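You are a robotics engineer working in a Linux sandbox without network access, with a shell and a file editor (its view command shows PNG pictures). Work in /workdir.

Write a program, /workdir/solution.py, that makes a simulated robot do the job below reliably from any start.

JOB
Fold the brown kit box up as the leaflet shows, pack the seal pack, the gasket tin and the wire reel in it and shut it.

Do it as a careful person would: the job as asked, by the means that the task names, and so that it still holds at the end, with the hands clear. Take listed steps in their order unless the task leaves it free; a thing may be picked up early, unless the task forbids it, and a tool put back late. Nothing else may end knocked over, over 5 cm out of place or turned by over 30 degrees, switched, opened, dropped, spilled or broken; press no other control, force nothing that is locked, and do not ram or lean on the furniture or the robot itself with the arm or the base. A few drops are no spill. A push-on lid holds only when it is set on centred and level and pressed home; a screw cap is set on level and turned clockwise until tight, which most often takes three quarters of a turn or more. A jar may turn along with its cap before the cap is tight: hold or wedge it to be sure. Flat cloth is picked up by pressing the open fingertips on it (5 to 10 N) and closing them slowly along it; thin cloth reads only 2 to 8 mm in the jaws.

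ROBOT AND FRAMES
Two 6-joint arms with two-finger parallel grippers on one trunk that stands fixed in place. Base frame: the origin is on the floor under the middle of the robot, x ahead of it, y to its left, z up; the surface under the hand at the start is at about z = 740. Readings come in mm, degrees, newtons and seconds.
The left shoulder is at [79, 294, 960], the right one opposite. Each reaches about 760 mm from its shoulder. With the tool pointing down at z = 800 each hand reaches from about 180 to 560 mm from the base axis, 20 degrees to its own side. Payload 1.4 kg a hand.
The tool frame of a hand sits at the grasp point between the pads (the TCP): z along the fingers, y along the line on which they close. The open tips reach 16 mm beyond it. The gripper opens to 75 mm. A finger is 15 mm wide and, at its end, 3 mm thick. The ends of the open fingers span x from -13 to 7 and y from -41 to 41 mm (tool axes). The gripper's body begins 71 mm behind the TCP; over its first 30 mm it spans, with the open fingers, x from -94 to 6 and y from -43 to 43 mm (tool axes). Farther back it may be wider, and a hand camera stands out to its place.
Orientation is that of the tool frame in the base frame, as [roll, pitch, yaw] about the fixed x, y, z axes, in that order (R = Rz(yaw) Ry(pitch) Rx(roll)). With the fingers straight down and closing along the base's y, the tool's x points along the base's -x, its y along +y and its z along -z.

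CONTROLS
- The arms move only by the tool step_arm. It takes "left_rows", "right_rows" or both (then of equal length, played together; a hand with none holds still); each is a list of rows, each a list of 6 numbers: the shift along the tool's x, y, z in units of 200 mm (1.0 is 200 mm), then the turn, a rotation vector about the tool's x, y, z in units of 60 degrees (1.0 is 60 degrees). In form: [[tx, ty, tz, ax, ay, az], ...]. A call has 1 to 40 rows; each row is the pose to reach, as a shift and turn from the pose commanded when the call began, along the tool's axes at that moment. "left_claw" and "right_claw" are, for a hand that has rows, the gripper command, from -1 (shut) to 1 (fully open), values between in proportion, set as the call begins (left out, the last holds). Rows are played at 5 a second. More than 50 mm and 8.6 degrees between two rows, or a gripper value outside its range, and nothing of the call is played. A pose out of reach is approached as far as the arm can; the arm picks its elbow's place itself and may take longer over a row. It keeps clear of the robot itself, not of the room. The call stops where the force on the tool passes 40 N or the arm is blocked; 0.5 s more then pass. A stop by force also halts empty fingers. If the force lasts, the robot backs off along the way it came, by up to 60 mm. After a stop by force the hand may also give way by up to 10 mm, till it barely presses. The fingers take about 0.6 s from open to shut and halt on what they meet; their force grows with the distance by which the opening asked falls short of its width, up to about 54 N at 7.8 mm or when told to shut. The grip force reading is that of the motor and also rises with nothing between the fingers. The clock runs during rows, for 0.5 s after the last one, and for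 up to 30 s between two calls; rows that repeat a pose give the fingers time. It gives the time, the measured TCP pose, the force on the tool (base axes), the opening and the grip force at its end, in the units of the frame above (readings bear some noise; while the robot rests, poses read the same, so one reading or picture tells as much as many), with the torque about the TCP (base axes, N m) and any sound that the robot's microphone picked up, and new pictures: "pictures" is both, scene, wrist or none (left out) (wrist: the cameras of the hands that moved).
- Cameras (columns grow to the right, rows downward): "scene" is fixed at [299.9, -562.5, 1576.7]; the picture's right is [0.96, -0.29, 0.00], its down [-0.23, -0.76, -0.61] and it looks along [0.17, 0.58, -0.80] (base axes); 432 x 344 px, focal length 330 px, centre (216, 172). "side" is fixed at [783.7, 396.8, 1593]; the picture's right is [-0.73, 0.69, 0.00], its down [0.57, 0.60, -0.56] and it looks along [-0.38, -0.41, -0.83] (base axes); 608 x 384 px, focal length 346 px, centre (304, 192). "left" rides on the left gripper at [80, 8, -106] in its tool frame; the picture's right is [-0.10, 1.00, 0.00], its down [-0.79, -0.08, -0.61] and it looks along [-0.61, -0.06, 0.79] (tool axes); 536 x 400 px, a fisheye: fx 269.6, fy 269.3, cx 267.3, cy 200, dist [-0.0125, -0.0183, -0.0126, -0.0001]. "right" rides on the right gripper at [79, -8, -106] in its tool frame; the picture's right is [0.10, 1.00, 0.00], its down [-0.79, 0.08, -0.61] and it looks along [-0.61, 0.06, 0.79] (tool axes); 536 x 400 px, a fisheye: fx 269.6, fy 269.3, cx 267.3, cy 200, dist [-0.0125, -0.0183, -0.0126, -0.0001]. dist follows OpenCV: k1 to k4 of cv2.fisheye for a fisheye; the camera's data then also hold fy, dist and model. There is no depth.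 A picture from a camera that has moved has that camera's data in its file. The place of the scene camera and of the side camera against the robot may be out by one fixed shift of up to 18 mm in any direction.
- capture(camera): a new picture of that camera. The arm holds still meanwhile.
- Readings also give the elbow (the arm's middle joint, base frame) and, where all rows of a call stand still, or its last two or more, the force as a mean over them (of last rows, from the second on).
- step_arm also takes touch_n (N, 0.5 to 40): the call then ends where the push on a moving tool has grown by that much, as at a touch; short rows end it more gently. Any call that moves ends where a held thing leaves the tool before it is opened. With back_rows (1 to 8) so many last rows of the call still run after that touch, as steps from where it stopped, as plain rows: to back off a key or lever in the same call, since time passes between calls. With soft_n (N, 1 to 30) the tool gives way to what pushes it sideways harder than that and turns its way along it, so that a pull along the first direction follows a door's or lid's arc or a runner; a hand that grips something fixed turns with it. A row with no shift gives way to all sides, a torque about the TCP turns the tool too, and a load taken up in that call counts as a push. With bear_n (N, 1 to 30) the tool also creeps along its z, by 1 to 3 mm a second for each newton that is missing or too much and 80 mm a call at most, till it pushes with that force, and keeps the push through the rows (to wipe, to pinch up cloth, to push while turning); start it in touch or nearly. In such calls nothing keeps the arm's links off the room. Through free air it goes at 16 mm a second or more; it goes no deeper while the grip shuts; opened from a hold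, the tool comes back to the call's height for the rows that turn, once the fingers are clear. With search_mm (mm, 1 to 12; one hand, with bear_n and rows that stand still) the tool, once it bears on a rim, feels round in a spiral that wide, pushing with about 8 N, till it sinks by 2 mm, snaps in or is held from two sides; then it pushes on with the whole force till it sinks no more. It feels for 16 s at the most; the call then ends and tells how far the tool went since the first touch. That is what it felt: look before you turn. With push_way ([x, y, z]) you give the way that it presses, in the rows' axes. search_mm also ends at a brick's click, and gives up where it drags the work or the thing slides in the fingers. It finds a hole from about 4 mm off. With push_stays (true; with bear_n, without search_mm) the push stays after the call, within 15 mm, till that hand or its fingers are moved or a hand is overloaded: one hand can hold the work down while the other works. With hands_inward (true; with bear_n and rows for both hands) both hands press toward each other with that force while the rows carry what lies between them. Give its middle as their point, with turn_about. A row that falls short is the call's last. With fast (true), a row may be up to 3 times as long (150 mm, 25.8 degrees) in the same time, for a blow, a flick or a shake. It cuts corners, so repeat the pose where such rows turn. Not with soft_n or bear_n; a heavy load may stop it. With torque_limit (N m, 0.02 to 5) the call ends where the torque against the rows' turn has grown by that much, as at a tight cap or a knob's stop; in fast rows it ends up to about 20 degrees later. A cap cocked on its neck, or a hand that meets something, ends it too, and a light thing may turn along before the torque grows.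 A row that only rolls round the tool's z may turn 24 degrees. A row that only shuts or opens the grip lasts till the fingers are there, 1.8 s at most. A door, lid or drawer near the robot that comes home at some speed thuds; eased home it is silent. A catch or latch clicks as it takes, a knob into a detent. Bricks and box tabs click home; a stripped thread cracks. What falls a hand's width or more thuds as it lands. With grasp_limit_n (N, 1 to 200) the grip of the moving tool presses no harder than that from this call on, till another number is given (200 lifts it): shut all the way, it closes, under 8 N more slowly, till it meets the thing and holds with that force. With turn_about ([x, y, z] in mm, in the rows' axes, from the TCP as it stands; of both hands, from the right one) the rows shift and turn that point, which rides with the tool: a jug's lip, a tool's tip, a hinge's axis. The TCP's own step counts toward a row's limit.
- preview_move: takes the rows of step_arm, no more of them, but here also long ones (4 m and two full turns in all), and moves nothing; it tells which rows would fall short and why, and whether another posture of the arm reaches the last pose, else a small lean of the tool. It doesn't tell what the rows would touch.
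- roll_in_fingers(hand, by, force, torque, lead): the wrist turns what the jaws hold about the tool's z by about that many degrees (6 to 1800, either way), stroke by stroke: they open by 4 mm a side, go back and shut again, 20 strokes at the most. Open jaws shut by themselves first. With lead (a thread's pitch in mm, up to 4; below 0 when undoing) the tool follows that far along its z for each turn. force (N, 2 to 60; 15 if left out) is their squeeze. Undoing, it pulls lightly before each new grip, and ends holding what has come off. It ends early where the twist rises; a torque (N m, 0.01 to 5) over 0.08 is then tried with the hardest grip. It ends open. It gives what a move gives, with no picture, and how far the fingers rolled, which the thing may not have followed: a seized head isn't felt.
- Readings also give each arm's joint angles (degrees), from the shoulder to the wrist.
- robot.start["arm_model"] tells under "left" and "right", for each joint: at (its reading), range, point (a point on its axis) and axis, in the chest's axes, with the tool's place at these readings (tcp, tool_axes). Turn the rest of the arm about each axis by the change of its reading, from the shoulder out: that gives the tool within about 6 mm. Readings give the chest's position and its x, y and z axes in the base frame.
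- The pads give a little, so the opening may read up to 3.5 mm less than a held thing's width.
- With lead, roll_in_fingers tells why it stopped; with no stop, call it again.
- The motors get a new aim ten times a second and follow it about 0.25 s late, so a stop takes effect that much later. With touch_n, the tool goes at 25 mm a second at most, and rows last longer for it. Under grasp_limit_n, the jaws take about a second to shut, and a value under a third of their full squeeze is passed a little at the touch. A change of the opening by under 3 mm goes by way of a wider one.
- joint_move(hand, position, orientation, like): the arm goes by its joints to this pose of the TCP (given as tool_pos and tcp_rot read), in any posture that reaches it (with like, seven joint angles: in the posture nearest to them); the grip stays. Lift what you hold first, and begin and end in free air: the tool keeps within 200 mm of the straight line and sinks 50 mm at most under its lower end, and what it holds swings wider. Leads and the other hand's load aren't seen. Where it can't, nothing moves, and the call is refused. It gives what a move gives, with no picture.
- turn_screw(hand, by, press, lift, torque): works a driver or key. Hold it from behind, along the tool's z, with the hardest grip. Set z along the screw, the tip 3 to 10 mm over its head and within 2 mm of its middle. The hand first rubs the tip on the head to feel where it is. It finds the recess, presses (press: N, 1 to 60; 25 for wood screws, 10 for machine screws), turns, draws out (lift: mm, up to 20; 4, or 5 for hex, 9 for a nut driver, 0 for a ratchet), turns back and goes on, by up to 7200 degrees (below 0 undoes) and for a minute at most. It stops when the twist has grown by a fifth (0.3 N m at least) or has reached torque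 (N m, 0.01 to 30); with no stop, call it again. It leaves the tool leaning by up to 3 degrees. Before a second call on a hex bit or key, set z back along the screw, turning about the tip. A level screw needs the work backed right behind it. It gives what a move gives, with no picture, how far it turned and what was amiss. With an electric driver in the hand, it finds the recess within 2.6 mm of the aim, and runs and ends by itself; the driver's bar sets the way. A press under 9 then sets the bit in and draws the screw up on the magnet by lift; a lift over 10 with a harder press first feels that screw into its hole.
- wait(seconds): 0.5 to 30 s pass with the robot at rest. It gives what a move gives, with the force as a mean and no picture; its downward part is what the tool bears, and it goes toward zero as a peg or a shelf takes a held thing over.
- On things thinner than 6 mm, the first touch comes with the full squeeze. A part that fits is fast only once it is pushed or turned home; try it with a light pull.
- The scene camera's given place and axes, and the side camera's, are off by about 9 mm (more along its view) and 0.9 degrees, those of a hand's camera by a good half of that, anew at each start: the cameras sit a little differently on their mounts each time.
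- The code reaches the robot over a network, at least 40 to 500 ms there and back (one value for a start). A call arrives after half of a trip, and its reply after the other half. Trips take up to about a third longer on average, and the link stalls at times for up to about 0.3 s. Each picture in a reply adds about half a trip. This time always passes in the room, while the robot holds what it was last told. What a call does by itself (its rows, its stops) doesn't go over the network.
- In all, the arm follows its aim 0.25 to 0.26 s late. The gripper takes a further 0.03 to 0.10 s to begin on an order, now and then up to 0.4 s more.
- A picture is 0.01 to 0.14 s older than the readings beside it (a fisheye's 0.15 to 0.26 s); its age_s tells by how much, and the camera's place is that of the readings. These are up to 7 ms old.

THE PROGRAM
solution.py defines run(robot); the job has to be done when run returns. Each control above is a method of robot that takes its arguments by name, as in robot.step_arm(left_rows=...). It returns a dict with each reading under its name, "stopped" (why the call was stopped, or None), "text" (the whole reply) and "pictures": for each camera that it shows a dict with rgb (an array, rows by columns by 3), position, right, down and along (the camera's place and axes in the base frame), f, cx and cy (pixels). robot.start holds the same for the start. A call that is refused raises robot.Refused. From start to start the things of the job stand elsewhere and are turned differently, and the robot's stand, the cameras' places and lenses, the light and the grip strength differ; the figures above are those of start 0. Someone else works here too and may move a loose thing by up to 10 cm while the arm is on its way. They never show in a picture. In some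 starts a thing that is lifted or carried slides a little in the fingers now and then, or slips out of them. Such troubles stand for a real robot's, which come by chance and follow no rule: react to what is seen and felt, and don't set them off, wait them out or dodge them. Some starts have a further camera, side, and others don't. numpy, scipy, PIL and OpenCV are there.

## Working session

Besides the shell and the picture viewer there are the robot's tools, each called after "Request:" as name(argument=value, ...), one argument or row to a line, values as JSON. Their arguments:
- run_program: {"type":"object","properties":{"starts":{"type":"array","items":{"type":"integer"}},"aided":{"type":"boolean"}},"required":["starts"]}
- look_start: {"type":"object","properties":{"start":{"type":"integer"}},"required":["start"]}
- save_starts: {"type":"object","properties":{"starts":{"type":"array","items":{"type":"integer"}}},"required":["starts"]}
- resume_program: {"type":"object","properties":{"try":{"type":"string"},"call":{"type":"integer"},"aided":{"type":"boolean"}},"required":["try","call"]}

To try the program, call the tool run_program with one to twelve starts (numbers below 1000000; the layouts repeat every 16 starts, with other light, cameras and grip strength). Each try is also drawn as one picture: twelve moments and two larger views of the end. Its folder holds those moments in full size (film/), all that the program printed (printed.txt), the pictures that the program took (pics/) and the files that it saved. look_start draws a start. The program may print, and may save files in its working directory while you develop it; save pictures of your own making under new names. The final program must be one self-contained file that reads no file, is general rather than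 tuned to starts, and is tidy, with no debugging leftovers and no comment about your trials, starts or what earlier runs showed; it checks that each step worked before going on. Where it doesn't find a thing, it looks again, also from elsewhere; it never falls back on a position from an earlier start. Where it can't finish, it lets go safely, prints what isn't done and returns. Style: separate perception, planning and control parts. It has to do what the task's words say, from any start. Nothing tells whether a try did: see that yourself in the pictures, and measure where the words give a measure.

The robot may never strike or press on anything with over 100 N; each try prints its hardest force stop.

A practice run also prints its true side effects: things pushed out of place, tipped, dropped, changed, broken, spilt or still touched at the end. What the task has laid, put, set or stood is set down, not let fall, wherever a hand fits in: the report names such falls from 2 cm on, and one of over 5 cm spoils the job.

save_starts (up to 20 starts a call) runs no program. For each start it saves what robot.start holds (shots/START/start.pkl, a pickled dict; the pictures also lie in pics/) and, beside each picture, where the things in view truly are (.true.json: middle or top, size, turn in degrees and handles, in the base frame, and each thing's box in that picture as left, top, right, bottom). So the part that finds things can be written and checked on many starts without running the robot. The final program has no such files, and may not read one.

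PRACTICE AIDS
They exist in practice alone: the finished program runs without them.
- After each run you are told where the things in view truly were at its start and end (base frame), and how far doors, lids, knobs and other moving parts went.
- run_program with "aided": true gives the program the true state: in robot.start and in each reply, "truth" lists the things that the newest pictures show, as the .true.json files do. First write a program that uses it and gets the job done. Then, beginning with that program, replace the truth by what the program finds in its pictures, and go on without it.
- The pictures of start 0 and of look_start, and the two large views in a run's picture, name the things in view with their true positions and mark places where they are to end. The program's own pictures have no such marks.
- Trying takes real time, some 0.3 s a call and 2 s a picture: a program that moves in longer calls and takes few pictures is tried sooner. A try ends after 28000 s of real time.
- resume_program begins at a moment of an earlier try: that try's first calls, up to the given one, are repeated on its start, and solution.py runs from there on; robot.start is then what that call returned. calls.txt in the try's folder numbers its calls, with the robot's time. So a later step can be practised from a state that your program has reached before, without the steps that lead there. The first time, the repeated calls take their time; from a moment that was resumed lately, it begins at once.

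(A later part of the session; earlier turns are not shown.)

```bash
cd /workdir && cat src/80_job.py src/75_packer.py
```

```text
# ---------------------------------------------------------------- control: the job

class Job:
    """The steps of the job in their order. Each is checked by eye, and tried again if it has not worked."""

    def __init__(self, robot):
        self.arms = Arms(robot)
        self.scene = Scene(self.arms)
        self.folder, self.packer = Folder(self.arms, self.scene), Packer(self.arms, self.scene)

    def steps(self):
        return [("find the blank and the items", self.scene.survey), ("make room", self.make_room),
                ("lay the blank ready", self.lay_ready), ("crease the sides", self.crease_sides),
                ("raise the sides", self.raise_sides), ("fold the ears in", self.fold_ears),
                ("raise the front wall", self.raise_front), ("lock the inner wall", self.lock_front),
                ("raise the back wall", self.raise_back), ("fold the wings", self.fold_wings),
                ("fold the flap", self.fold_flap), ("pack the items", self.pack), ("shut the lid", self.shut)]

    def attempt(self, done, move, expected, attempt=0):
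        """Makes a move, which should give the expected angles, and looks at the result."""
        try:
            move(attempt)
        except Mishap:
            self.arms.let_go()
        self.scene.inspect(expected, done)

    def improve(self, done, move, expected, tries):
        """Repeats a move until the box is seen to be done, and tells whether it is."""
        for attempt in range(tries):
            if not done(self.scene.box):
                self.attempt(done, move, expected, attempt)
        return done(self.scene.box)

    def achieve(self, done, move, expected, tries=3):
        if not self.improve(done, move, expected, tries):
            raise Failed(f"it did not work in {tries} tries")

    def handle(self, item, done, targets, height):
        """Moves an item until it has been set down and is seen to lie well."""
        set_down = True
        for _ in range(5):
            if set_down and done(self.scene.places[item]):
                return
            set_down = False
            with suppress(Mishap):
                self.packer.move(item, targets(), height)
                set_down = True
            self.scene.locate(item)
        if not done(self.scene.places[item]):
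            raise Failed(f"the {item.name} could not be moved")

    def make_room(self):
        scene = self.scene
        needed = needed_room(scene.box, work_place(scene.table))
        for item in ITEMS:
            def spots():
                found = parking_spots(item, scene.places, scene.table, needed)
                if not found:
                    raise Failed(f"there is no room for the {item.name}")
                return [Pose(spot, turn(Z, yaw) @ scene.places[item].R) for spot in found[:12:4] for yaw in (0, 40, -40, 90, -90)]
            self.handle(item, lambda place: needed.distance(place.p) > radius_of(item) - 4, spots, 35)

    def drag_to(self, goal):
        def there(box, leeway=1):
            return np.less(np.abs((box["x"] - goal.p[0], box["y"] - goal.p[1], box["yaw"])), leeway * vec(6, 15, 3)).all()
        self.improve(there, lambda attempt: self.folder.drag(goal), {}, 3)
        if not there(self.scene.box, 2.5):
            raise Failed("the blank does not slide to its place")

    def lay_ready(self):
        self.drag_to(work_place(self.scene.table))
        self.scene.calibrate()

    def crease_sides(self):
        self.achieve(lambda box: flap_height(box) > 14, self.folder.lift_lid, {"back wall": 0, "lid": 11, "flap": 2}, 6)
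        self.achieve(lambda box: min(box[side(NEAR)], box[side(FAR)]) > 13, self.folder.crease_sides,
                     {side(NEAR): 22, side(FAR): 22, "lid": 11, "flap": 17, "y": self.scene.box["y"] + 15})

    def raise_sides(self):
        for s in (FAR, NEAR):
            self.achieve(lambda box: box[side(s)] > 75, partial(self.folder.raise_side, s), {side(s): 82})
        if self.scene.box["x"] < 410:
            self.drag_to(table_pose(416, 15, 0))

    def fold_ears(self):
        for t, least, rest in ((FRONT, 72, 85), (BACK, 84, 91)):
            for s in (FAR, NEAR):
                self.achieve(lambda box: box[ear(s, t)] > least, partial(self.folder.fold_ear, s, t), {ear(s, t): rest, side(s): 84})

    def raise_front(self):
        self.achieve(lambda box: box["front wall"] > 4, self.folder.crease_front, {"front wall": 10})
        self.achieve(lambda box: box["front wall"] > 35, self.folder.raise_front, {"front wall": 52, "wall top": 34, "inner wall": 14})

    def lock_front(self):
        scene, folder = self.scene, self.folder
        locked = {"front wall": 90, "wall top": 80, "inner wall": 99, ear(NEAR, FRONT): 90, ear(FAR, FRONT): 90}
        if not self.improve(lambda box: folder.tabs_home(), folder.lock_front, {**locked, side(NEAR): 89, side(FAR): 89}, 4):
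            if scene.box["front wall"] < 83 or scene.box["wall top"] + scene.box["inner wall"] < 155:
                raise Failed("the inner wall does not stay in")
            print("The tabs of the inner wall were not heard to click home.")
        scene.fixed = tuple(locked)
        scene.update(scene.box.changed(locked))

    def raise_back(self):
        self.achieve(lambda box: box["back wall"] + box["lid"] > 40, self.folder.raise_back, {"back wall": 29, "lid": 23, "flap": -2})

    def attitude(self):
        return {name: self.scene.box[name] for name in ("back wall", "lid")}

    def fold_wings(self):
        for s, rest in ((NEAR, 86), (FAR, 80)):
            self.achieve(lambda box: box[wing(s)] > 70, partial(self.folder.fold_wing, s), {wing(s): rest, **self.attitude()})
        self.attempt(None, partial(self.folder.fold_wing, FAR), {wing(FAR): 86, **self.attitude()})
        for s in (FAR, NEAR):
            self.improve(lambda box: box[wing(s)] > 82, partial(self.folder.fold_wing, s), {wing(s): 86, **self.attitude()}, 2)

    def fold_flap(self):
        self.achieve(lambda box: box["flap"] > 40, self.folder.fold_flap, {"back wall": 6, "lid": 22, "flap": 52})

    def pack(self):
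        scene = self.scene
        for item in ITEMS:
            def spots():
                yaws = range(0, 360, 20 if is_round(item) else 180)
                return [scene.box.pose @ Pose((*SPOTS[item], CARD), turn(Z, yaw)) for yaw in yaws]
            self.handle(item, lambda place: is_packed(item, place, scene.box), spots, 72)
        scene.inspect(self.attitude())

    def shut(self):
        self.achieve(lambda box: box["back wall"] + box["lid"] > 166, self.folder.shut, {"back wall": 88, "lid": 94, "flap": 85})


def run(robot):
    job = Job(robot)
    steps = job.steps()
    try:
        while steps:
            steps[0][1]()
            del steps[0]
    except (Failed, Mishap, robot.Refused) as trouble:
        print(f"Not done: {', '.join(name for name, _ in steps)} ({trouble}).")
        job.arms.let_go()
    with suppress(Mishap, robot.Refused):
        job.arms.travel(dict.fromkeys(HANDS), dict.fromkeys(HANDS, 75))


# ---------------------------------------------------------------- control: moving the items

class Packer:
    """Picks items up and sets them down."""

    SQUEEZE = 20

    def __init__(self, arms, scene):
        self.arms, self.scene = arms, scene

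    def move(self, item, targets, height):
        """Carries an item at this height to one of some places."""
        arms, scene = self.arms, self.scene
        hand = hand_for(scene.places[item])
        handling = Handling(arms.router, scene.table, hand, item)
        grasp = self.approach(item, handling)
        target = handling.setting(targets, grasp, item.width + 12)
        source = scene.places[item] @ grasp
        try:
            arms.follow({hand: [source.shifted(30 * Z), source]}, step=12, hold=2)
            arms.follow({hand: [source]}, {hand: 0}, hold=5, grasp_limit_n=self.SQUEEZE)
            self.check_hold(hand, item)
            arms.loads[hand] = load_spheres(item, grasp)
            arms.follow({hand: [source.shifted(height * Z)]}, step=15)
            self.check_hold(hand, item)
            arms.travel({hand: (target @ grasp).shifted(height * Z)})
            self.check_hold(hand, item)
            arms.follow({hand: [(target @ grasp).shifted(15 * Z)]}, step=15, hold=1)
            arms.follow({hand: [Push(target @ grasp, -1.5 * Z)]}, step=6, hold=1)
            scene.places[item] = target
        finally:
            self.let_go(hand, item)

    def approach(self, item, handling):
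        """Brings the open hand over an item and sees that it is still there. Gives the grasp."""
        arms, scene, hand = self.arms, self.scene, handling.hand
        opening = min(75, item.width + 24)
        for _ in range(3):
            guess = scene.places[item]
            scene.update(but=item)
            grasp = handling.grasp(guess, opening)
            arms.travel({hand: (guess @ grasp).shifted(60 * Z), other_hand(hand): None}, {hand: opening}, hold=2)
            place, match = find_item([scene.eyes.look(hand)], item, guess.p[:2], (130, 130))
            if match < 0.4:
                break
            scene.places[item] = place
            if np.less(place.gap(guess), (10, 15)).all():
                return grasp
        raise Mishap("the item is not there")

    def check_hold(self, hand, item):
        if self.arms.opening(hand) < item.height - 5:
            raise Mishap("the item is not in the hand")

    def let_go(self, hand, item):
        """Opens the hand and lifts it; an item that it still holds in the air is first lowered until it rests."""
        arms = self.arms
        here = arms.tool(hand)
        if arms.opening(hand) > item.height - 5 and len(arms.loads[hand]) and here(TIP)[2] > TABLE_Z + 15:
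            with suppress(Mishap):
                arms.follow({hand: [here.shifted((TABLE_Z + 4 - here(TIP)[2]) * Z)]}, step=5, touch_n=4)
            here = arms.tool(hand)
        arms.loads[hand] = np.zeros((0, 4))
        arms.follow({hand: [here]}, {hand: min(75, max(arms.opening(hand), item.width) + 12)}, hold=3, grasp_limit_n=200)
        arms.follow({hand: [backed_off(here, 25), backed_off(here, 25).shifted(50 * Z)]}, step=15)
        self.scene.update()
```

```bash
cd /workdir && cat src/70_folder.py src/52_folds.py
```

```text
# ---------------------------------------------------------------- control: folding

class Folder:
    """The two-handed moves that fold the box. One hand pins it to the table while the other works a crease."""

    def __init__(self, arms, scene):
        self.arms, self.scene = arms, scene

    @property
    def box(self):
        return self.scene.box

    def pin(self, pin, start=None, opening=0):
        """Presses the pin down, and brings the other hand to a pose if one is given."""
        frame, goals, openings = self.box.pose, {}, {}
        if start is not None:
            goals, openings = {pin.other: start}, {pin.other: opening}
        self.arms.travel({pin.hand: pin.over(frame, 25), **goals}, {pin.hand: 0, **openings})
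        self.arms.follow({pin.hand: [pin.over(frame, 0), pin.pressing(frame)]}, step=10)

    def lifting_off(self, pin):
        """A path that takes the load off a pin where it has come to rest, and then lifts it."""
        contact = pin.over(self.box.pose, 0)
        contact = contact.shifted((self.arms.tool(pin.hand)(TIP) - contact(TIP)) * (1, 1, 0))
        return [contact, contact.shifted(12 * Z), contact.shifted(45 * Z)]

    def unpin(self, pin):
        self.arms.follow({pin.hand: self.lifting_off(pin)}, step=14)

    @contextmanager
    def pinned(self, pin, start, opening):
        self.pin(pin, start, opening)
        try:
            yield pin.other
        except Mishap:
            self.arms.withdraw(pin.other)
        self.unpin(pin)

    def pinch(self, hand, pose, opening=0):
        self.arms.follow({hand: [pose]}, step=15)
        self.arms.follow({hand: [pose]}, {hand: opening}, hold=4)
        if self.arms.opening(hand) < 0.5 * opening + 1.1:
            raise Mishap("the pinch missed")

    def squeeze(self, pin, pose, opening, **options):
        """Closes the jaws on card that gives way. The robot may take that for a slip, and slacken both hands."""
        for _ in range(3):
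            with suppress(Slipped):
                return self.arms.follow({pin.other: [pose], pin.hand: [pin.pressing(self.box.pose)]}, {pin.other: opening}, **options)

    def release(self, hand, pose, opening=30, distance=50):
        self.arms.follow({hand: [pose]}, {hand: opening}, hold=1)
        self.arms.follow({hand: [backed_off(pose, distance)]})

    def drag(self, goal):
        """Slides the box over the table under two fingertips."""
        pins = Pin("left", 0, 120, (0.1, -0.4, -1), Y, 6), Pin("right", 0, -105, (0.1, 0.4, -1), -Y, 6)
        start = self.box.pose
        self.arms.travel({pin.hand: pin.over(start, 25) for pin in pins}, dict.fromkeys(HANDS, 0))
        self.arms.follow({pin.hand: [pin.over(start, 0), pin.pressing(start)] for pin in pins}, step=10, hold=1)
        aims = {pin: goal(start.inverse()(self.arms.tool(pin.hand)(TIP))) for pin in pins}
        frames = [start.towards(goal, share) for share in np.linspace(0, 1, 2 + int(np.dot(start.gap(goal), (1 / 40, 1 / 8))))]
        paths = {}
        for pin in pins:
            way = goal(pin.place) - start(pin.place)
            friction = 1.9 * way / max(np.linalg.norm(way), 8)
            paths[pin.hand] = [pin.pressing(frame, *(friction @ frame.R)[:2]) for frame in frames]
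        for _ in range(4):
            self.arms.follow(paths, step=12, hold=1)
            lags = {pin.hand: (aim - self.arms.tool(pin.hand)(TIP)) * (1, 1, 0) for pin, aim in aims.items()}
            paths = {hand: [Push(path[-1].shifted(lags[hand].clip(-10, 10)), path[-1].force)] for hand, path in paths.items()}
            if np.abs(list(lags.values())).max() < 3:
                break
        self.scene.update(self.box.changed({"x": goal.p[0], "y": goal.p[1], "yaw": 0}))
        self.arms.follow({pin.hand: self.lifting_off(pin) for pin in pins}, step=14)

    def lift_lid(self, attempt):
        """Creases the lid, so that the flap stays off the table."""
        box, arms, push = self.box, self.arms, 7 + attempt % 3
        pin = Pin("left", 0, -10, (0.08, -0.33, -1), Y)
        with self.pinned(pin, astride(box, -333, 20, 10, -38), 75) as hand:
            arms.follow({hand: [astride(box, -330, 0, 10, -38), astride(box, -329, 0, 10, -38, (0, -3))]}, step=6, hold=1)
            arms.follow({hand: [astride(box, -324, 0, 10, -38, (push, -3))], pin.hand: [pin.pressing(box.pose, 0, -0.4 * push)]},
                        step=8, hold=1)
            arms.follow({hand: [lid_lift(box, 3, push)]}, step=5)
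            for angles in ((8,), (14, 20), (28, 36, 40)):
                path = [lid_lift(box, angle, np.interp(angle, (28, 36, 40), (push, 5, 4.5))) for angle in angles]
                arms.follow({hand: path}, step=10)
                if arms.tool(hand).gap(path[-1])[0] > 30:
                    raise Mishap("the finger slipped off the flap")
            arms.follow({hand: [lid_lift(box, 30, 3), astride(box, -345, 70, 30, -38)], pin.hand: [pin.pressing(box.pose)]}, step=25)

    def crease_sides(self, attempt):
        """Takes the lid as a lever and rolls the blank against each side in turn, so that these stay off the table."""
        box, arms, hand = self.box, self.arms, "right"
        pin = Pin("left", 0, 5, (0.08, -0.45, -1), Y)
        self.pin(pin, astride(box, -340, 30, 45, -38), 75)
        arms.follow({hand: [astride(box, v, z, 45, -38) for v, z in ((-335, 6), (-305, 6), (-290, 50))] + [lid_handle(box, 57)]},
                    step=20)
        self.pinch(hand, lid_handle(box, 57), 1.5)
        arms.follow({hand: [lid_handle(box, angle, 3, 1) for angle in (65, 75, 90)]}, step=25)
        self.unpin(pin)
        for s, lean, top in ((FAR, 14, 48), (NEAR, 38, np.interp(box["x"], (390, 405), (42, 48)))):
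            pin = Pin("left", s * 110, 15, (0.1, -0.55, -1), Y)
            self.pin(pin)
            arms.follow({hand: [lid_lever(box, s, angle, lean, 2.5) for angle in np.linspace(8, top, 6)]}, step=15)
            arms.wait(4)
            arms.follow({hand: [lid_lever(box, s, 36, lean), lid_lever(box, s, 24, lean, -1)]})
            self.unpin(pin)
            arms.follow({hand: [lid_lever(box, s, 12, lean + 12 * s), lid_lever(box, s, 0, lean + 24 * s)]})
        pin = Pin("left", 0, 20, (0.08, -0.5, -1), Y, 14)
        self.pin(pin)
        arms.follow({hand: [lid_handle(box, angle, bend=max(0, 50 - angle)) for angle in (75, 60, 45, 30, 15, 5, -2)]})
        arms.wait(2)
        self.release(hand, lid_handle(box, 12, bend=30), 40)
        self.unpin(pin)

    def raise_side(self, s, attempt):
        box, arms, sweep = self.box, self.arms, SideSweep(self.box, s)
        pin = Pin("right", -55 if s == FAR else 20, -22, (0.1, 0.72, -1), force=20)
        with self.pinned(pin, sweep.outside(142, 27, 45), sweep.OPENING) as hand:
            arms.follow({hand: [sweep.outside(142, 27, 5)]}, step=10, hold=1)
            arms.follow({hand: [sweep.lifting(22)], pin.hand: [pin.pressing(box.pose, 2 * s)]}, step=8)
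            arms.follow({hand: [sweep.lifting(angle) for angle in (30, 40, 52, 65, 78, 90)]}, step=8)
            arms.steer(hand, [sweep.folding(angle) for angle in (95, 105, 115, 125, 135, 142)], vec(4, 0, 0), 7.5)
            arms.wait(6)
            arms.follow({hand: [sweep.folding(angle, 4)[0] for angle in (130, 110)] +
                               [sweep.outside(100, 35, 45), sweep.outside(100, 55, 80)]}, step=20)

    def fold_ear(self, s, t, attempt):
        box, arms = self.box, self.arms
        pin = Pin("right" if t == FRONT else "left", 0, -t * 102, (0.1, t * 0.5, -1), force=14)
        now, top = max(box[ear(s, t)], 0 if s == FAR else 14), 150 if t == FRONT else 157
        with self.pinned(pin, ear_grip(box, s, t, now).shifted(45 * Z), 45 if now < 45 else 30) as hand:
            self.pinch(hand, ear_grip(box, s, t, now))
            arms.follow({hand: [ear_grip(box, s, t, angle) for angle in np.linspace(now, top, 8)[1:]]}, step=13)
            arms.wait(5 if t == FRONT else 8)
            arms.follow({hand: [ear_grip(box, s, t, angle) for angle in (120, 100, 88)]}, step=20)
            self.release(hand, ear_grip(box, s, t, 88))

    def crease_front(self, attempt):
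        """Tips the box against its pinned front wall, so that this stays off the table."""
        box, arms = self.box, self.arms
        with self.pinned(Pin("left", 0, 110, (0.08, -0.6, -1)), tipping_grip(box, 0).shifted(45 * Z), 40) as hand:
            self.pinch(hand, tipping_grip(box, 0), 1.5)
            arms.follow({hand: [tipping_grip(box, angle, 1.5) for angle in (5, 12, 20, 28, 35, 42)]}, step=12)
            arms.wait(4)
            arms.follow({hand: [tipping_grip(box, 24), tipping_grip(box, 12), tipping_grip(box, 0, -2)]}, step=15)
            self.release(hand, tipping_grip(box, 0), 40)

    def raise_front(self, attempt):
        box, arms = self.box, self.arms
        with self.pinned(Pin("right", -20, -25, (0.1, 0.6, -1), force=20), astride(box, 200, 40, -30, 25), 50) as hand:
            arms.follow({hand: [astride(box, 198, 3, -35, 25)]}, step=6, hold=1)
            arms.follow({hand: [astride(box, 172, 3, -40, 25, (-1, 0))] +
                               [front_lift(box, *stop) for stop in ((20, 1.5), (45, 1.5), (70, 1.8), (88, 2))]}, step=12)
            arms.steer(hand, [front_fold(box, angle) for angle in (110, 130, 150, 170, 190)], vec(3.5, 0, 0), 7)
            arms.wait(4)
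            arms.follow({hand: [front_fold(box, angle)[0] for angle in (160, 130, 100)] +
                               [astride(box, 135, 100, -20, 25), astride(box, 150, 130, -20, 25)]}, step=20)

    def lock_front(self, attempt):
        """Rolls the inner wall in and holds it to the front wall, while the other hand presses its tabs home."""
        box, arms, pin = self.box, self.arms, Pin("right", 0, -35, (0.1, 0.62, -1), force=20)
        opening, path = wall_roll(box)
        with self.pinned(pin, path[0], opening) as hand:
            arms.follow({hand: path[1:]}, step=8, hold=1)
            for squeeze, hold in ((20, 6), (200, 3), (8, 3)):
                self.squeeze(pin, on_front(box, 78, 24), 0, step=2, hold=hold, grasp_limit_n=squeeze)
        if 6 < arms.opening(hand) < 13:
            self.press_tabs()
        arms.follow({hand: [on_front(box, 78, 24)]}, {hand: 30}, hold=2, grasp_limit_n=200)
        arms.follow({hand: [on_front(box, 78, 80)]})

    def press_tabs(self):
        box, arms = self.box, self.arms
        way_in = [over_front(box, 10, 72, tilt=52), over_front(box, 55, 74), over_front(box, 88, 70), over_front(box, 88, 60)]
        arms.follow({"right": way_in}, step=20)
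        for press, slide in ((8, 5), (12, 10), (15, 15)):
            if not self.tabs_home():
                arms.follow({"right": [over_front(box, 88, 57, press)], "left": [on_front(box, 78, 22, force=(0, -slide))]},
                            step=10, hold=3)
        arms.follow({"right": way_in[::-1], "left": [on_front(box, 78, 22)]}, step=20)

    def tabs_home(self):
        return self.arms.clicks >= 2

    INSIDE_PIN = Pin("left", 0, 30, (0.08, -0.45, -1), force=16)

    def raise_back(self, attempt):
        box, arms = self.box, self.arms
        grip = flap_grip(box, box["back wall"], box["lid"] + 3, box["flap"] + 8, -20)
        with self.pinned(self.INSIDE_PIN, backed_off(grip, 45), 40) as hand:
            self.pinch(hand, grip, 1.5)
            arms.follow({hand: [flap_grip(box, wall, 14, flap, -20) for wall, flap in
                                ((15, 20), (30, 10), (45, 5), (60, 0), (75, 0), (90, -8))]}, step=20)
            arms.wait(4)
            arms.follow({hand: [flap_grip(box, wall, 14, 0, -20) for wall in (70, 55, 45)]}, step=20)
            self.release(hand, flap_grip(box, 45, 14, 0, -20), 40, 60)

    def fold_wing(self, s, attempt):
        """Pinches a wing and folds it as far over as the hand can turn."""
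        box, arms = self.box, self.arms
        flipped = s == FAR and box[wing(s)] > 60
        now, top = max(box[wing(s)], 0 if s == FAR else 25), 145 if s == FAR and not flipped else 158
        grip = partial(wing_grip, box, s, flipped=flipped)
        entry = grip((now + box[wing(s)]) / 2)
        with self.pinned(self.INSIDE_PIN, backed_off(entry, 70), 45 if now < 60 else 36) as hand:
            arms.follow({hand: [entry]}, step=15)
            self.pinch(hand, grip(now))
            arms.follow({hand: [grip(angle) for angle in np.linspace(now, top, 8)[1:]]}, step=13)
            arms.wait(8)
            arms.follow({hand: [grip(angle) for angle in (125, 108, 94)]}, step=20)
            self.release(hand, grip(92), 30, 70)

    def fold_flap(self, attempt):
        """Folds the flap only so far that it will press against the front wall and hold the lid shut."""
        box, arms = self.box, self.arms
        wall, lid = box["back wall"], box["lid"]
        grip = flap_grip(box, wall, lid, box["flap"], -44)
        with self.pinned(self.INSIDE_PIN, backed_off(grip, 50), 45) as hand:
            self.pinch(hand, grip)
            stops = ((wall, lid, max(25, box["flap"])), (10, 16, 55), (8, 14, 80), (8, 14, 115), (8, 14, 85), (10, 18, 60))
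            arms.follow({hand: [flap_grip(box, *stop, -44) for stop in stops]}, step=20)
            self.release(hand, flap_grip(box, 10, 18, 60, -44))

    def shut(self, attempt):
        """The right hand stands the back wall up and lowers the lid; the left backs the box, then guides the flap in."""
        box, arms = self.box, self.arms
        backstop = Pin("left", 0, 87, (0.08, -0.55, -1), force=14, floor=0)
        arms.travel({"left": backstop.over(box.pose, 25).shifted(box.pose.R @ (12 * Y)),
                     "right": astride(box, -300, 45, 76, lean=0.3)}, dict.fromkeys(HANDS, 0))
        arms.follow({"left": [backstop.over(box.pose, 0), backstop.pressing(box.pose)]}, step=10)
        self.stand_back_wall()
        self.lower_lid()
        origin = self.on_lid()[1] - 4
        arms.follow({"left": [backstop.over(box.pose, 0), backstop.over(box.pose, 10).shifted(box.pose.R @ (20 * Y)),
                              flap_guide(box, 125)]}, step=25, hold=1)
        self.tuck_flap(origin)

    def stand_back_wall(self):
        box, arms, hand = self.box, self.arms, "right"

        def lower_tip(v, z, tilt, force=None, opening=42):
            return astride(box, v, z, tilt, -opening / 2, force, lean=0.15)

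        arms.follow({hand: [astride(box, -280, 27, 76, lean=0.3), astride(box, -205, 24, 76, lean=0.15)]})
        arms.follow({hand: [lower_tip(-205, 24, 76)]}, {hand: 42}, step=7)
        arms.follow({hand: [lower_tip(*stop) for stop in ((-150, 26, 76, (1, 0)), (-122, 28, 75, (2, -0.5)),
                                                          (-101, 31, 74, (3.5, -1)), (-83, 33, 72, (5, -1.5)))]}, step=10)
        for opening in (52, 62, LID_OPENING):
            arms.follow({hand: [lower_tip(-80, 34, 70, (4.5, -1.5), opening)]}, {hand: opening}, step=12)

    def on_lid(self):
        """Where the upper fingertip of the right hand is in the box frame."""
        return self.box.pose.inverse()(self.arms.tool("right")(jaw(LID_OPENING / 2)))

    def lower_lid(self):
        """Lowers the lid until the wings are inside, and lets the creases set."""
        box, arms = self.box, self.arms
        arms.follow({"right": [lid_press(box, slope, (4, -press)) for slope, press in ((48, 1.5), (36, 2.5), (24, 3))]}, step=8, hold=2)
        if self.on_lid()[2] > 86:
            raise Mishap("the lid does not come down")
        arms.wait(5)
        arms.follow({"right": [lid_press(box, 23, (1, -2))]}, step=8, hold=1)

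    def tuck_flap(self, origin):
        """The left hand folds the flap and holds it clear of the front wall until the right has pressed the lid down.

        The box slides meanwhile; the right fingertip on the lid tells by how far, counted from its origin.
        """
        box, arms = self.box, self.arms

        def guide(v, force):
            return flap_guide(box, v + np.clip(self.on_lid()[1] - origin, 0, 25), force)

        for v, push in ((80, 2.5), (60, 3)):
            arms.follow({"left": [guide(v, (-push, 0))], "right": [lid_press(box, 22, (push - 0.5, -2.5))]}, step=6)
        for press in (6, 9, 12, 15, 18, 21):
            arms.follow({"left": [guide(61, (-3, 2))], "right": [lid_press(box, 14, (2.5, -press))]}, step=5, hold=1)
            if self.on_lid()[2] < 60:
                break
        else:
            raise Mishap("the flap does not go in")
        arms.follow({"left": [guide(76, (0, 1)).shifted(5 * Z), guide(100, None).shifted(25 * Z)],
                     "right": [lid_press(box, 4, (1, -10))]}, step=12)
        arms.follow({"right": [lid_press(box, 0, (0, -9))]}, step=6, hold=3)
        arms.follow({"right": [lid_press(box, 0, (0, 0), v).shifted(z * Z) for v, z in ((-80, 0), (-86, 30), (-120, 90))]}, step=12)


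class Pin:
    """Shut fingers that press a flat panel onto the table."""

    def __init__(self, hand, u, v, along, camera_side=-X, force=18, floor=CARD):
        self.hand, self.other = hand, other_hand(hand)
        self.place, self.along, self.camera_side, self.force = vec(u, v, floor), along, camera_side, force

    def over(self, frame, height):
        return hand_pose(frame, self.place + height * Z, self.along, self.camera_side)

    def pressing(self, frame, along_u=0, along_v=0):
        return Push(self.over(frame, 0), frame.R @ (along_u, along_v, -self.force))


def jaw(offset):
    """The tip of one finger, this far from the middle of the jaws."""
    return vec(3, offset, 16)


def astride(box, v, z, tilt, offset=0, force=None, lean=0.1, u=0):
    """Jaws that close along v, tilted to point towards the front, with one tip at v, z."""
    return hand_pose(box.pose, (u, v, z), (lean, sin(tilt), -cos(tilt)), -X, jaw(offset), force and (0, *force))


def on_panel(box, name, angles, place, along, camera_side, point=TIP):
    """A hand that rides with a panel; it is described on the flat blank."""
    return hand_pose(box.pose @ panel_pose(name, angles), place, along, camera_side, point)


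def backed_off(pose, distance):
    return pose @ Pose((0, 0, -distance))


def flap_height(box):
    return box.panels["flap"]((0, -323.5, 0))[2] - TABLE_Z


def lid_lift(box, angle, push):
    """A fingertip that pushes on the edge of the flap, so that friction carries it up with the finger."""
    radius = 242 - angle ** 2 / 200
    force = (push * cos(angle) + sin(angle), cos(angle) - push * sin(angle))
    return astride(box, -81.5 - radius * cos(angle), radius * sin(angle), 10, -38, force)


def lid_handle(box, angle, push=0, lift=0, bend=0):
    """A pinch on the flap of the raised lid."""
    up, tip = vec(0, -cos(angle), sin(angle)), vec(0, -cos(angle + bend), sin(angle + bend))
    return hand_pose(box.pose, vec(-20, -130.5, 1.5) + 153 * up + 14 * tip, 0.1 * X - tip, -X,
                     force=lift * np.cross(up, X) - push * up)


def lid_lever(box, s, angle, lean, push=0):
    """The pinch on the upright lid while it rolls the blank about the crease of one side."""
    crease = vec(s * 86.5, 0, 1.5)
    arm = turn(Y, s * angle) @ (vec(-20, -130.5, 168.5) - crease)
    return hand_pose(box.pose, crease + arm, (sin(lean), 0, -cos(lean)), -X, force=s * push * np.cross(Y, unit(arm) * (1, 0, 1)))


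class SideSweep:
    """One finger of the left hand that lifts a side and pushes it over."""

    OPENING = 50

    def __init__(self, box, s):
        self.box, self.s = box, s
        self.along = vec(0.1 if s == FAR else 0.15, -0.6, -1)

    def finger(self, place, force=None):
        camera_side = (-0.1 if self.s == FAR else 0, 0.6, 0)
        return hand_pose(self.box.pose, place, self.along, camera_side, (6, self.s * self.OPENING / 2, 16), force)

    def axes(self, angle):
        """The directions in which the side folds on, in which it rises, and of its crease."""
        return np.column_stack([(-self.s * sin(angle), 0, cos(angle)), (self.s * cos(angle), 0, sin(angle)), Y])

    def on_side(self, angle, offset):
        return vec(self.s * 86.5, 35, 1.5) + self.axes(angle) @ offset

    def outside(self, u, v, z):
        return self.finger((self.s * u, v, z))

    def lifting(self, angle):
        force = (-self.s * np.interp(angle, (22, 45, 90), (6, 4, 3)), 0, np.interp(angle, (22, 60, 90), (1.5, 1, 0)))
        return self.finger(self.on_side(angle, (-1.5, 49, 0)) + 14 * unit(self.along), force)

    def folding(self, angle, gap=0):
        return self.finger(self.on_side(angle, (-2 - gap, 37, -7))), self.box.pose.R @ self.axes(angle)


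def ear_grip(box, s, t, angle):
    """A pinch from above on an ear of an upright side."""
    reach, camera_side, leans = (44, t, (0.35, 0.3, 0.15)) if s == FAR else (27, -t, (0.1, -0.05, -0.1))
    return on_panel(box, ear(s, t), {side(s): 86, ear(s, t): angle}, (s * 108.5, t * (78.2 + reach), 1.5),
                    (-s, -t * np.interp(angle, (0, 90, 140), leans), 0), camera_side * Y)


def tipping_grip(box, angle, lift=0):
    """A pinch on the near side while it tips the box about the crease of the front wall."""
    crease, R = vec(0, 81.5, 1.5), turn(X, -angle)
    return hand_pose(box.pose, crease + R @ (vec(-89, -35, 28) - crease), turn(X, -0.2 * angle) @ (0.1, 0.2, -1), -Y,
                     force=lift * R @ Z)


def front_lift(box, angle, push):
    """A fingertip behind the inner wall while the front wall rises."""
    v, z = 81.5 + 86 * cos(angle) + 2 * sin(angle), 1.5 + 86 * sin(angle) - 2 * cos(angle)
    return astride(box, v, z, -np.interp(angle, (60, 90), (40, 20)), 25, (-push * sin(angle), push * cos(angle)))


def front_fold(box, angle):
    """The same fingertip while it bends the inner wall over the upright front wall, and the axes of its push."""
    out, onward = vec(0, cos(angle), sin(angle)), vec(0, -sin(angle), cos(angle))
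    _, v, z = vec(0, 81.5, 50.4) + 38 * out - 3 * onward
    return astride(box, v, z, -20, 25), box.pose.R @ np.column_stack([onward, out, X])


def on_front(box, v, z, tilt=0, offset=0, force=None):
    """The left hand at the front wall, off its middle, which leaves room for the right one."""
    return astride(box, v, z, tilt, offset, force, u=32)


def wall_roll(box):
    """The opening and the path with which the inner finger rolls the inner wall down. The outer one ends behind the front wall."""
    wall = box["front wall"]
    if wall + box["wall top"] + box["inner wall"] < 135:
        return 52, [on_front(box, v, z, tilt, -26, force) for v, z, tilt, force in
                    ((132, 80, -28, None), (108, 84, -28, (-1, 0)), (80, 88, -26, (-1.5, 0)), (52, 82, -22, (-2, -1)),
                     (41, 68, -14, (-2, -4)), (37, 53, -6, (-0.5, -5)), (36, 40, 0, (0, -5)), (38, 26, 0, (1, -5)))]
    behind = 92 + 44 * cos(wall)
    return 46, [on_front(box, v, z, tilt, 23, force) for v, z, tilt, force in
                ((behind + 6, 75, -45, None), (behind, 32, -45, None), (84.5, 32, -45, (-3, 0)), (84.5, 34, -30, (-2.5, -3)),
                 (84.5, 31, -16, (-1, -4.5)), (84.5, 27, 0, (0, -5)))]


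def over_front(box, v, z, press=0, tilt=64):
    """Shut fingers that reach over the front wall from inside. They are rolled so that their lowest edge is about level."""
    along = vec(0.15, sin(tilt), -cos(tilt))
    return hand_pose(box.pose, (-48, v, z), along, turn(unit(along), 30) @ -X, force=-press * Z)


def flap_grip(box, wall, lid, flap, u):
    """A pinch on the flap at these angles of the back wall, the lid and the flap."""
    return on_panel(box, "flap", {"back wall": wall, "lid": lid, "flap": flap}, (u, -298, 1.5), (0.1, 1, 0), -X)


def wing_grip(box, s, angle, flipped=False):
    """A pinch on a wing from its front end. Flipped, the hand is turned over, which suits the end of the far wing's fold."""
    lean, camera_side = (40, s) if flipped else (10, -s)
    return on_panel(box, wing(s), {**box.values, wing(s): angle}, (s * (110 if flipped else 112), -245 if flipped else -248, 1.5),
                    (-s * sin(lean), cos(lean), 0), camera_side * X)


LID_OPENING = 72


def lid_press(box, slope, force, v=-80):
    """Open jaws with one fingertip on the back wall and the other on the lid, which rises at this slope."""
    tilt = slope + math.degrees(math.asin((1.5 + 16.4 * cos(slope)) / (LID_OPENING + 3)))
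    pose = astride(box, v, 34, tilt, -LID_OPENING / 2, lean=0.15 * cos(tilt) + 0.05)
    return Push(pose, box.pose.R @ (0, *force), jaw(LID_OPENING / 2))


def flap_guide(box, v, force=None):
    """Shut fingers just above the front wall, tilted so that the face which meets the flap is upright."""
    return astride(box, v, 66, -17, -3, force)
```

```bash
cd /workdir && sed -n '/== 11/,$p' runs/061_start1/dev.txt | cut -c1-220
```

```text
== 11 pack the items call 435 real 1739
[448] n1 seal pack [357.  88.] true [364.  96. 753.]
[461] n1 gasket tin [425. 113.] true [430. 119. 752.]
[474] n1 wire reel [410.  44.] true [418.  52. 752.]
[477] t1202 n2 q0.72 at 392,72,12.2 err -7.3,-7.8,-0.8 BW=3/2 LID=31/nan
== 12 shut the lid call 477 real 1870
  T17 [479] shut LID32 FL53 nW92 fW94 d [0. 0. 0.] z0 [-290.   79.] L [-2. 90. -1.] w0 F[-1.  1. 15.] R [  -1. -299.   44.] w0 F[-1.  0.  0.]
  T18 [481] stand_back_wall BW2 LID32 FL53 nW92 fW94 d [0. 0. 0.] z0 [-196.   56.] L [-2. 90. -1.] w0 F[ 2.  1. 13.] R [  -2. -205.   21.] w0 F[-1.  1.  1.]
  T19 [483] stand_back_wall BW5 LID39 FL53 nW92 fW94 d [0. 0. 0.] z0 [-192.   76.] L [-2. 90. -1.] w0 F[ 1.  1. 14.] R [  -1. -201.   41.] w42 F[ 1. -2.  0.]
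  T20 [485] stand_back_wall BW21 LID89 nW92 fW94 d [8. 6. 7.] z0 [-95.  90.] L [-2. 91. -1.] w0 F[-1.  0. 14.] R [  20. -106.   56.] w42 F[  4. -17.   5.]
  T21 [487] stand_back_wall BW24 LID88 nW93 fW94 d [10.  7.  8.] z0 [-88.  96.] L [-2. 91. -1.] w0 F[-1.  2. 14.] R [  25. -101.   63.] w52 F[  4. -14.   5.]
  T22 [489] stand_back_wall BW27 LID86 nW95 fW95 d [11.  7.  9.] z0 [-85. 103.] L [-2. 91. -1.] w0 F[ 0.  1. 14.] R [ 25. -98.  69.] w63 F[  4. -15.   6.]
  T23 [491] stand_back_wall BW28 LID87 nW96 fW96 d [11.  7.  9.] z0 [-83. 108.] L [-2. 91. -1.] w0 F[ 0.  2. 13.] R [ 26. -95.  74.] w72 F[  4. -15.   6.]
  T24 [493] lower_lid BW35 LID119 FL52 nW102 fW103 d [11.  7.  9.] z0 [-38.  78.] L [-2. 91. -1.] w0 F[ 1.  0. 14.] R [ 24. -68.  58.] w73 F[ 2. -7.  6.]
  T25 [496] lower_lid BW30 LID121 FL52 nW101 fW102 d [9. 7. 7.] z1 [-41.  74.] L [-2. 91. -1.] w0 F[-0.  1. 14.] R [ 20. -71.  55.] w73 F[ 2. -6.  4.]
  T26 [498] shut BW27 LID119 FL52 nW101 fW102 d [-4. 23.  4.] z0 [-25.  77.] L [ -1. 128.  63.] w0 F[ 0.  1. -1.] R [  8. -55.  57.] w72 F[-0. -0.  1.]
  T27 [500] tuck_flap BW23 LID122 FL52 nW100 fW101 d [-7. 26.  3.] z0 [-24.  74.] L [ 3. 93. 71.] w0 F[1. 0. 1.] R [  4. -54.  54.] w72 F[ 0. -1.  1.]
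  T28 [502] tuck_flap BW23 LID123 FL52 nW100 fW101 d [-9. 28.  3.] z0 [-21.  75.] L [ 2. 70. 72.] w0 F[0. 1. 0.] R [  3. -51.  54.] w72 F[ 1. -1.  2.]
  T29 [504] tuck_flap BW23 LID126 FL46 nW100 fW101 d [-9. 28.  3.] z0 [-18.  68.] L [ 3. 75. 72.] w0 F[ 2.  0. -2.] R [  2. -50.  51.] w72 F[ 2. -1.  5.]
  T30 [506] tuck_flap BW24 LID126 FL43 nW100 fW101 d [-9. 28.  3.] z0 [-17.  65.] L [ 2. 77. 71.] w0 F[ 0.  1. -1.] R [  1. -49.  49.] w73 F[-1. -2.  8.]
  T31 [508] tuck_flap BW25 LID127 FL41 nW100 fW101 d [-9. 28.  3.] z0 [-17.  65.] L [ 2. 77. 71.] w0 F[-0.  2. -1.] R [  1. -49.  48.] w73 F[ 1.  1. 11.]
  T32 [510] tuck_flap BW25 LID127 FL39 nW100 fW101 d [-9. 28.  3.] z0 [-17.  63.] L [ 2. 79. 71.] w0 F[ 1.  1. -1.] R [ -1. -49.  47.] w73 F[-1. -1. 13.]
  T33 [512] tuck_flap BW26 LID127 FL38 nW100 fW101 d [-9. 27.  3.] z0 [-17.  61.] L [ 2. 79. 71.] w0 F[-0.  2. -1.] R [ -1. -49.  45.] w73 F[ 1.  0. 16.]
  T34 [514] tuck_flap BW26 LID127 FL37 nW100 fW101 d [-9. 27.  3.] z0 [-17.  60.] L [ 2. 79. 71.] w0 F[-1.  3. -1.] R [ -2. -50.  44.] w73 F[ 1. -0. 19.]
  MISHAP ('the flap does not go in',) ['tuck_flap:1918', 'shut:1873', 'g:2273', 'attempt:2014']
[532] t1319 n8 q0.42 at 382,102,13.3 err -4.9,-5.6,-0.7 BW=36/15 LID=44/76 FL=69/24 nBE=87/103 fBE=79/103
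  T35 [534] shut BW15 LID76 d [0. 0. 0.] z0 [-291.   81.] L [-0. 91. -1.] w0 F[ 2. -0. 14.] R [  -0. -300.   46.] w0 F[-1.  1. -0.]
  T36 [536] stand_back_wall BW15 LID76 nW92 fW94 d [0. 0. 0.] z0 [-198.   59.] L [-1. 90. -1.] w0 F[-1. -3. 12.] R [  -1. -207.   24.] w0 F[-1. -1.  0.]
  T37 [538] stand_back_wall BW15 LID76 nW92 fW94 d [0. 0. 0.] z0 [-193.   77.] L [-1. 90. -1.] w0 F[ 0.  0. 13.] R [   0. -201.   42.] w42 F[ 1. -0.  0.]
  T38 [540] stand_back_wall BW67 LID60 nW92 fW94 d [4. 6. 4.] z0 [-77. 108.] L [-1. 91. -1.] w0 F[-0. -1. 12.] R [  6. -86.  73.] w41 F[ 3. -8.  9.]
  T39 [542] stand_back_wall BW90 LID65 FL23 nW92 d [5. 6. 4.] z0 [-54. 115.] L [-1. 90. -1.] w0 F[ 1.  0. 11.] R [  4. -64.  80.] w52 F[ 1. -2.  5.]
  T40 [544] stand_back_wall BW90 LID66 FL22 nW92 d [5. 6. 4.] z0 [-52. 119.] L [-1. 90. -1.] w0 F[ 0.  1. 13.] R [  5. -63.  85.] w61 F[ 2. -3.  4.]
  T41 [546] stand_back_wall BW90 LID65 FL21 nW92 d [5. 6. 4.] z0 [-50. 124.] L [-1. 90. -1.] w0 F[ 0. -1. 13.] R [  4. -61.  90.] w72 F[ 1. -2.  5.]
  T42 [548] lower_lid BW91 LID64 FL21 nW92 d [5. 6. 4.] z0 [-14. 101.] L [-1. 90. -1.] w0 F[ 1.  0. 12.] R [  4. -42.  78.] w72 F[-0. -5.  9.]
  MISHAP ('the lid does not come down',) ['lower_lid:1897', 'shut:1869', 'g:2273', 'attempt:2014']
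[560] t1392 n4 q0.63 at 394,66,16.3 err -7.6,-5.5,-0.7 BW=77/84 LID=77/70 FL=16/23 fBE=78/89
  MISHAP ('the flap does not go in',) ['tuck_flap:1918', 'shut:1873', 'g:2273', 'attempt:2014']
[588] t1461 n2 q0.65 at 396,51,16.7 err -4.9,-12.9,-1.3 BW=96/87 LID=78/88 FL=3/-6 fBE=80/89
== end 13 call 588 clock 1461 real 2307
```

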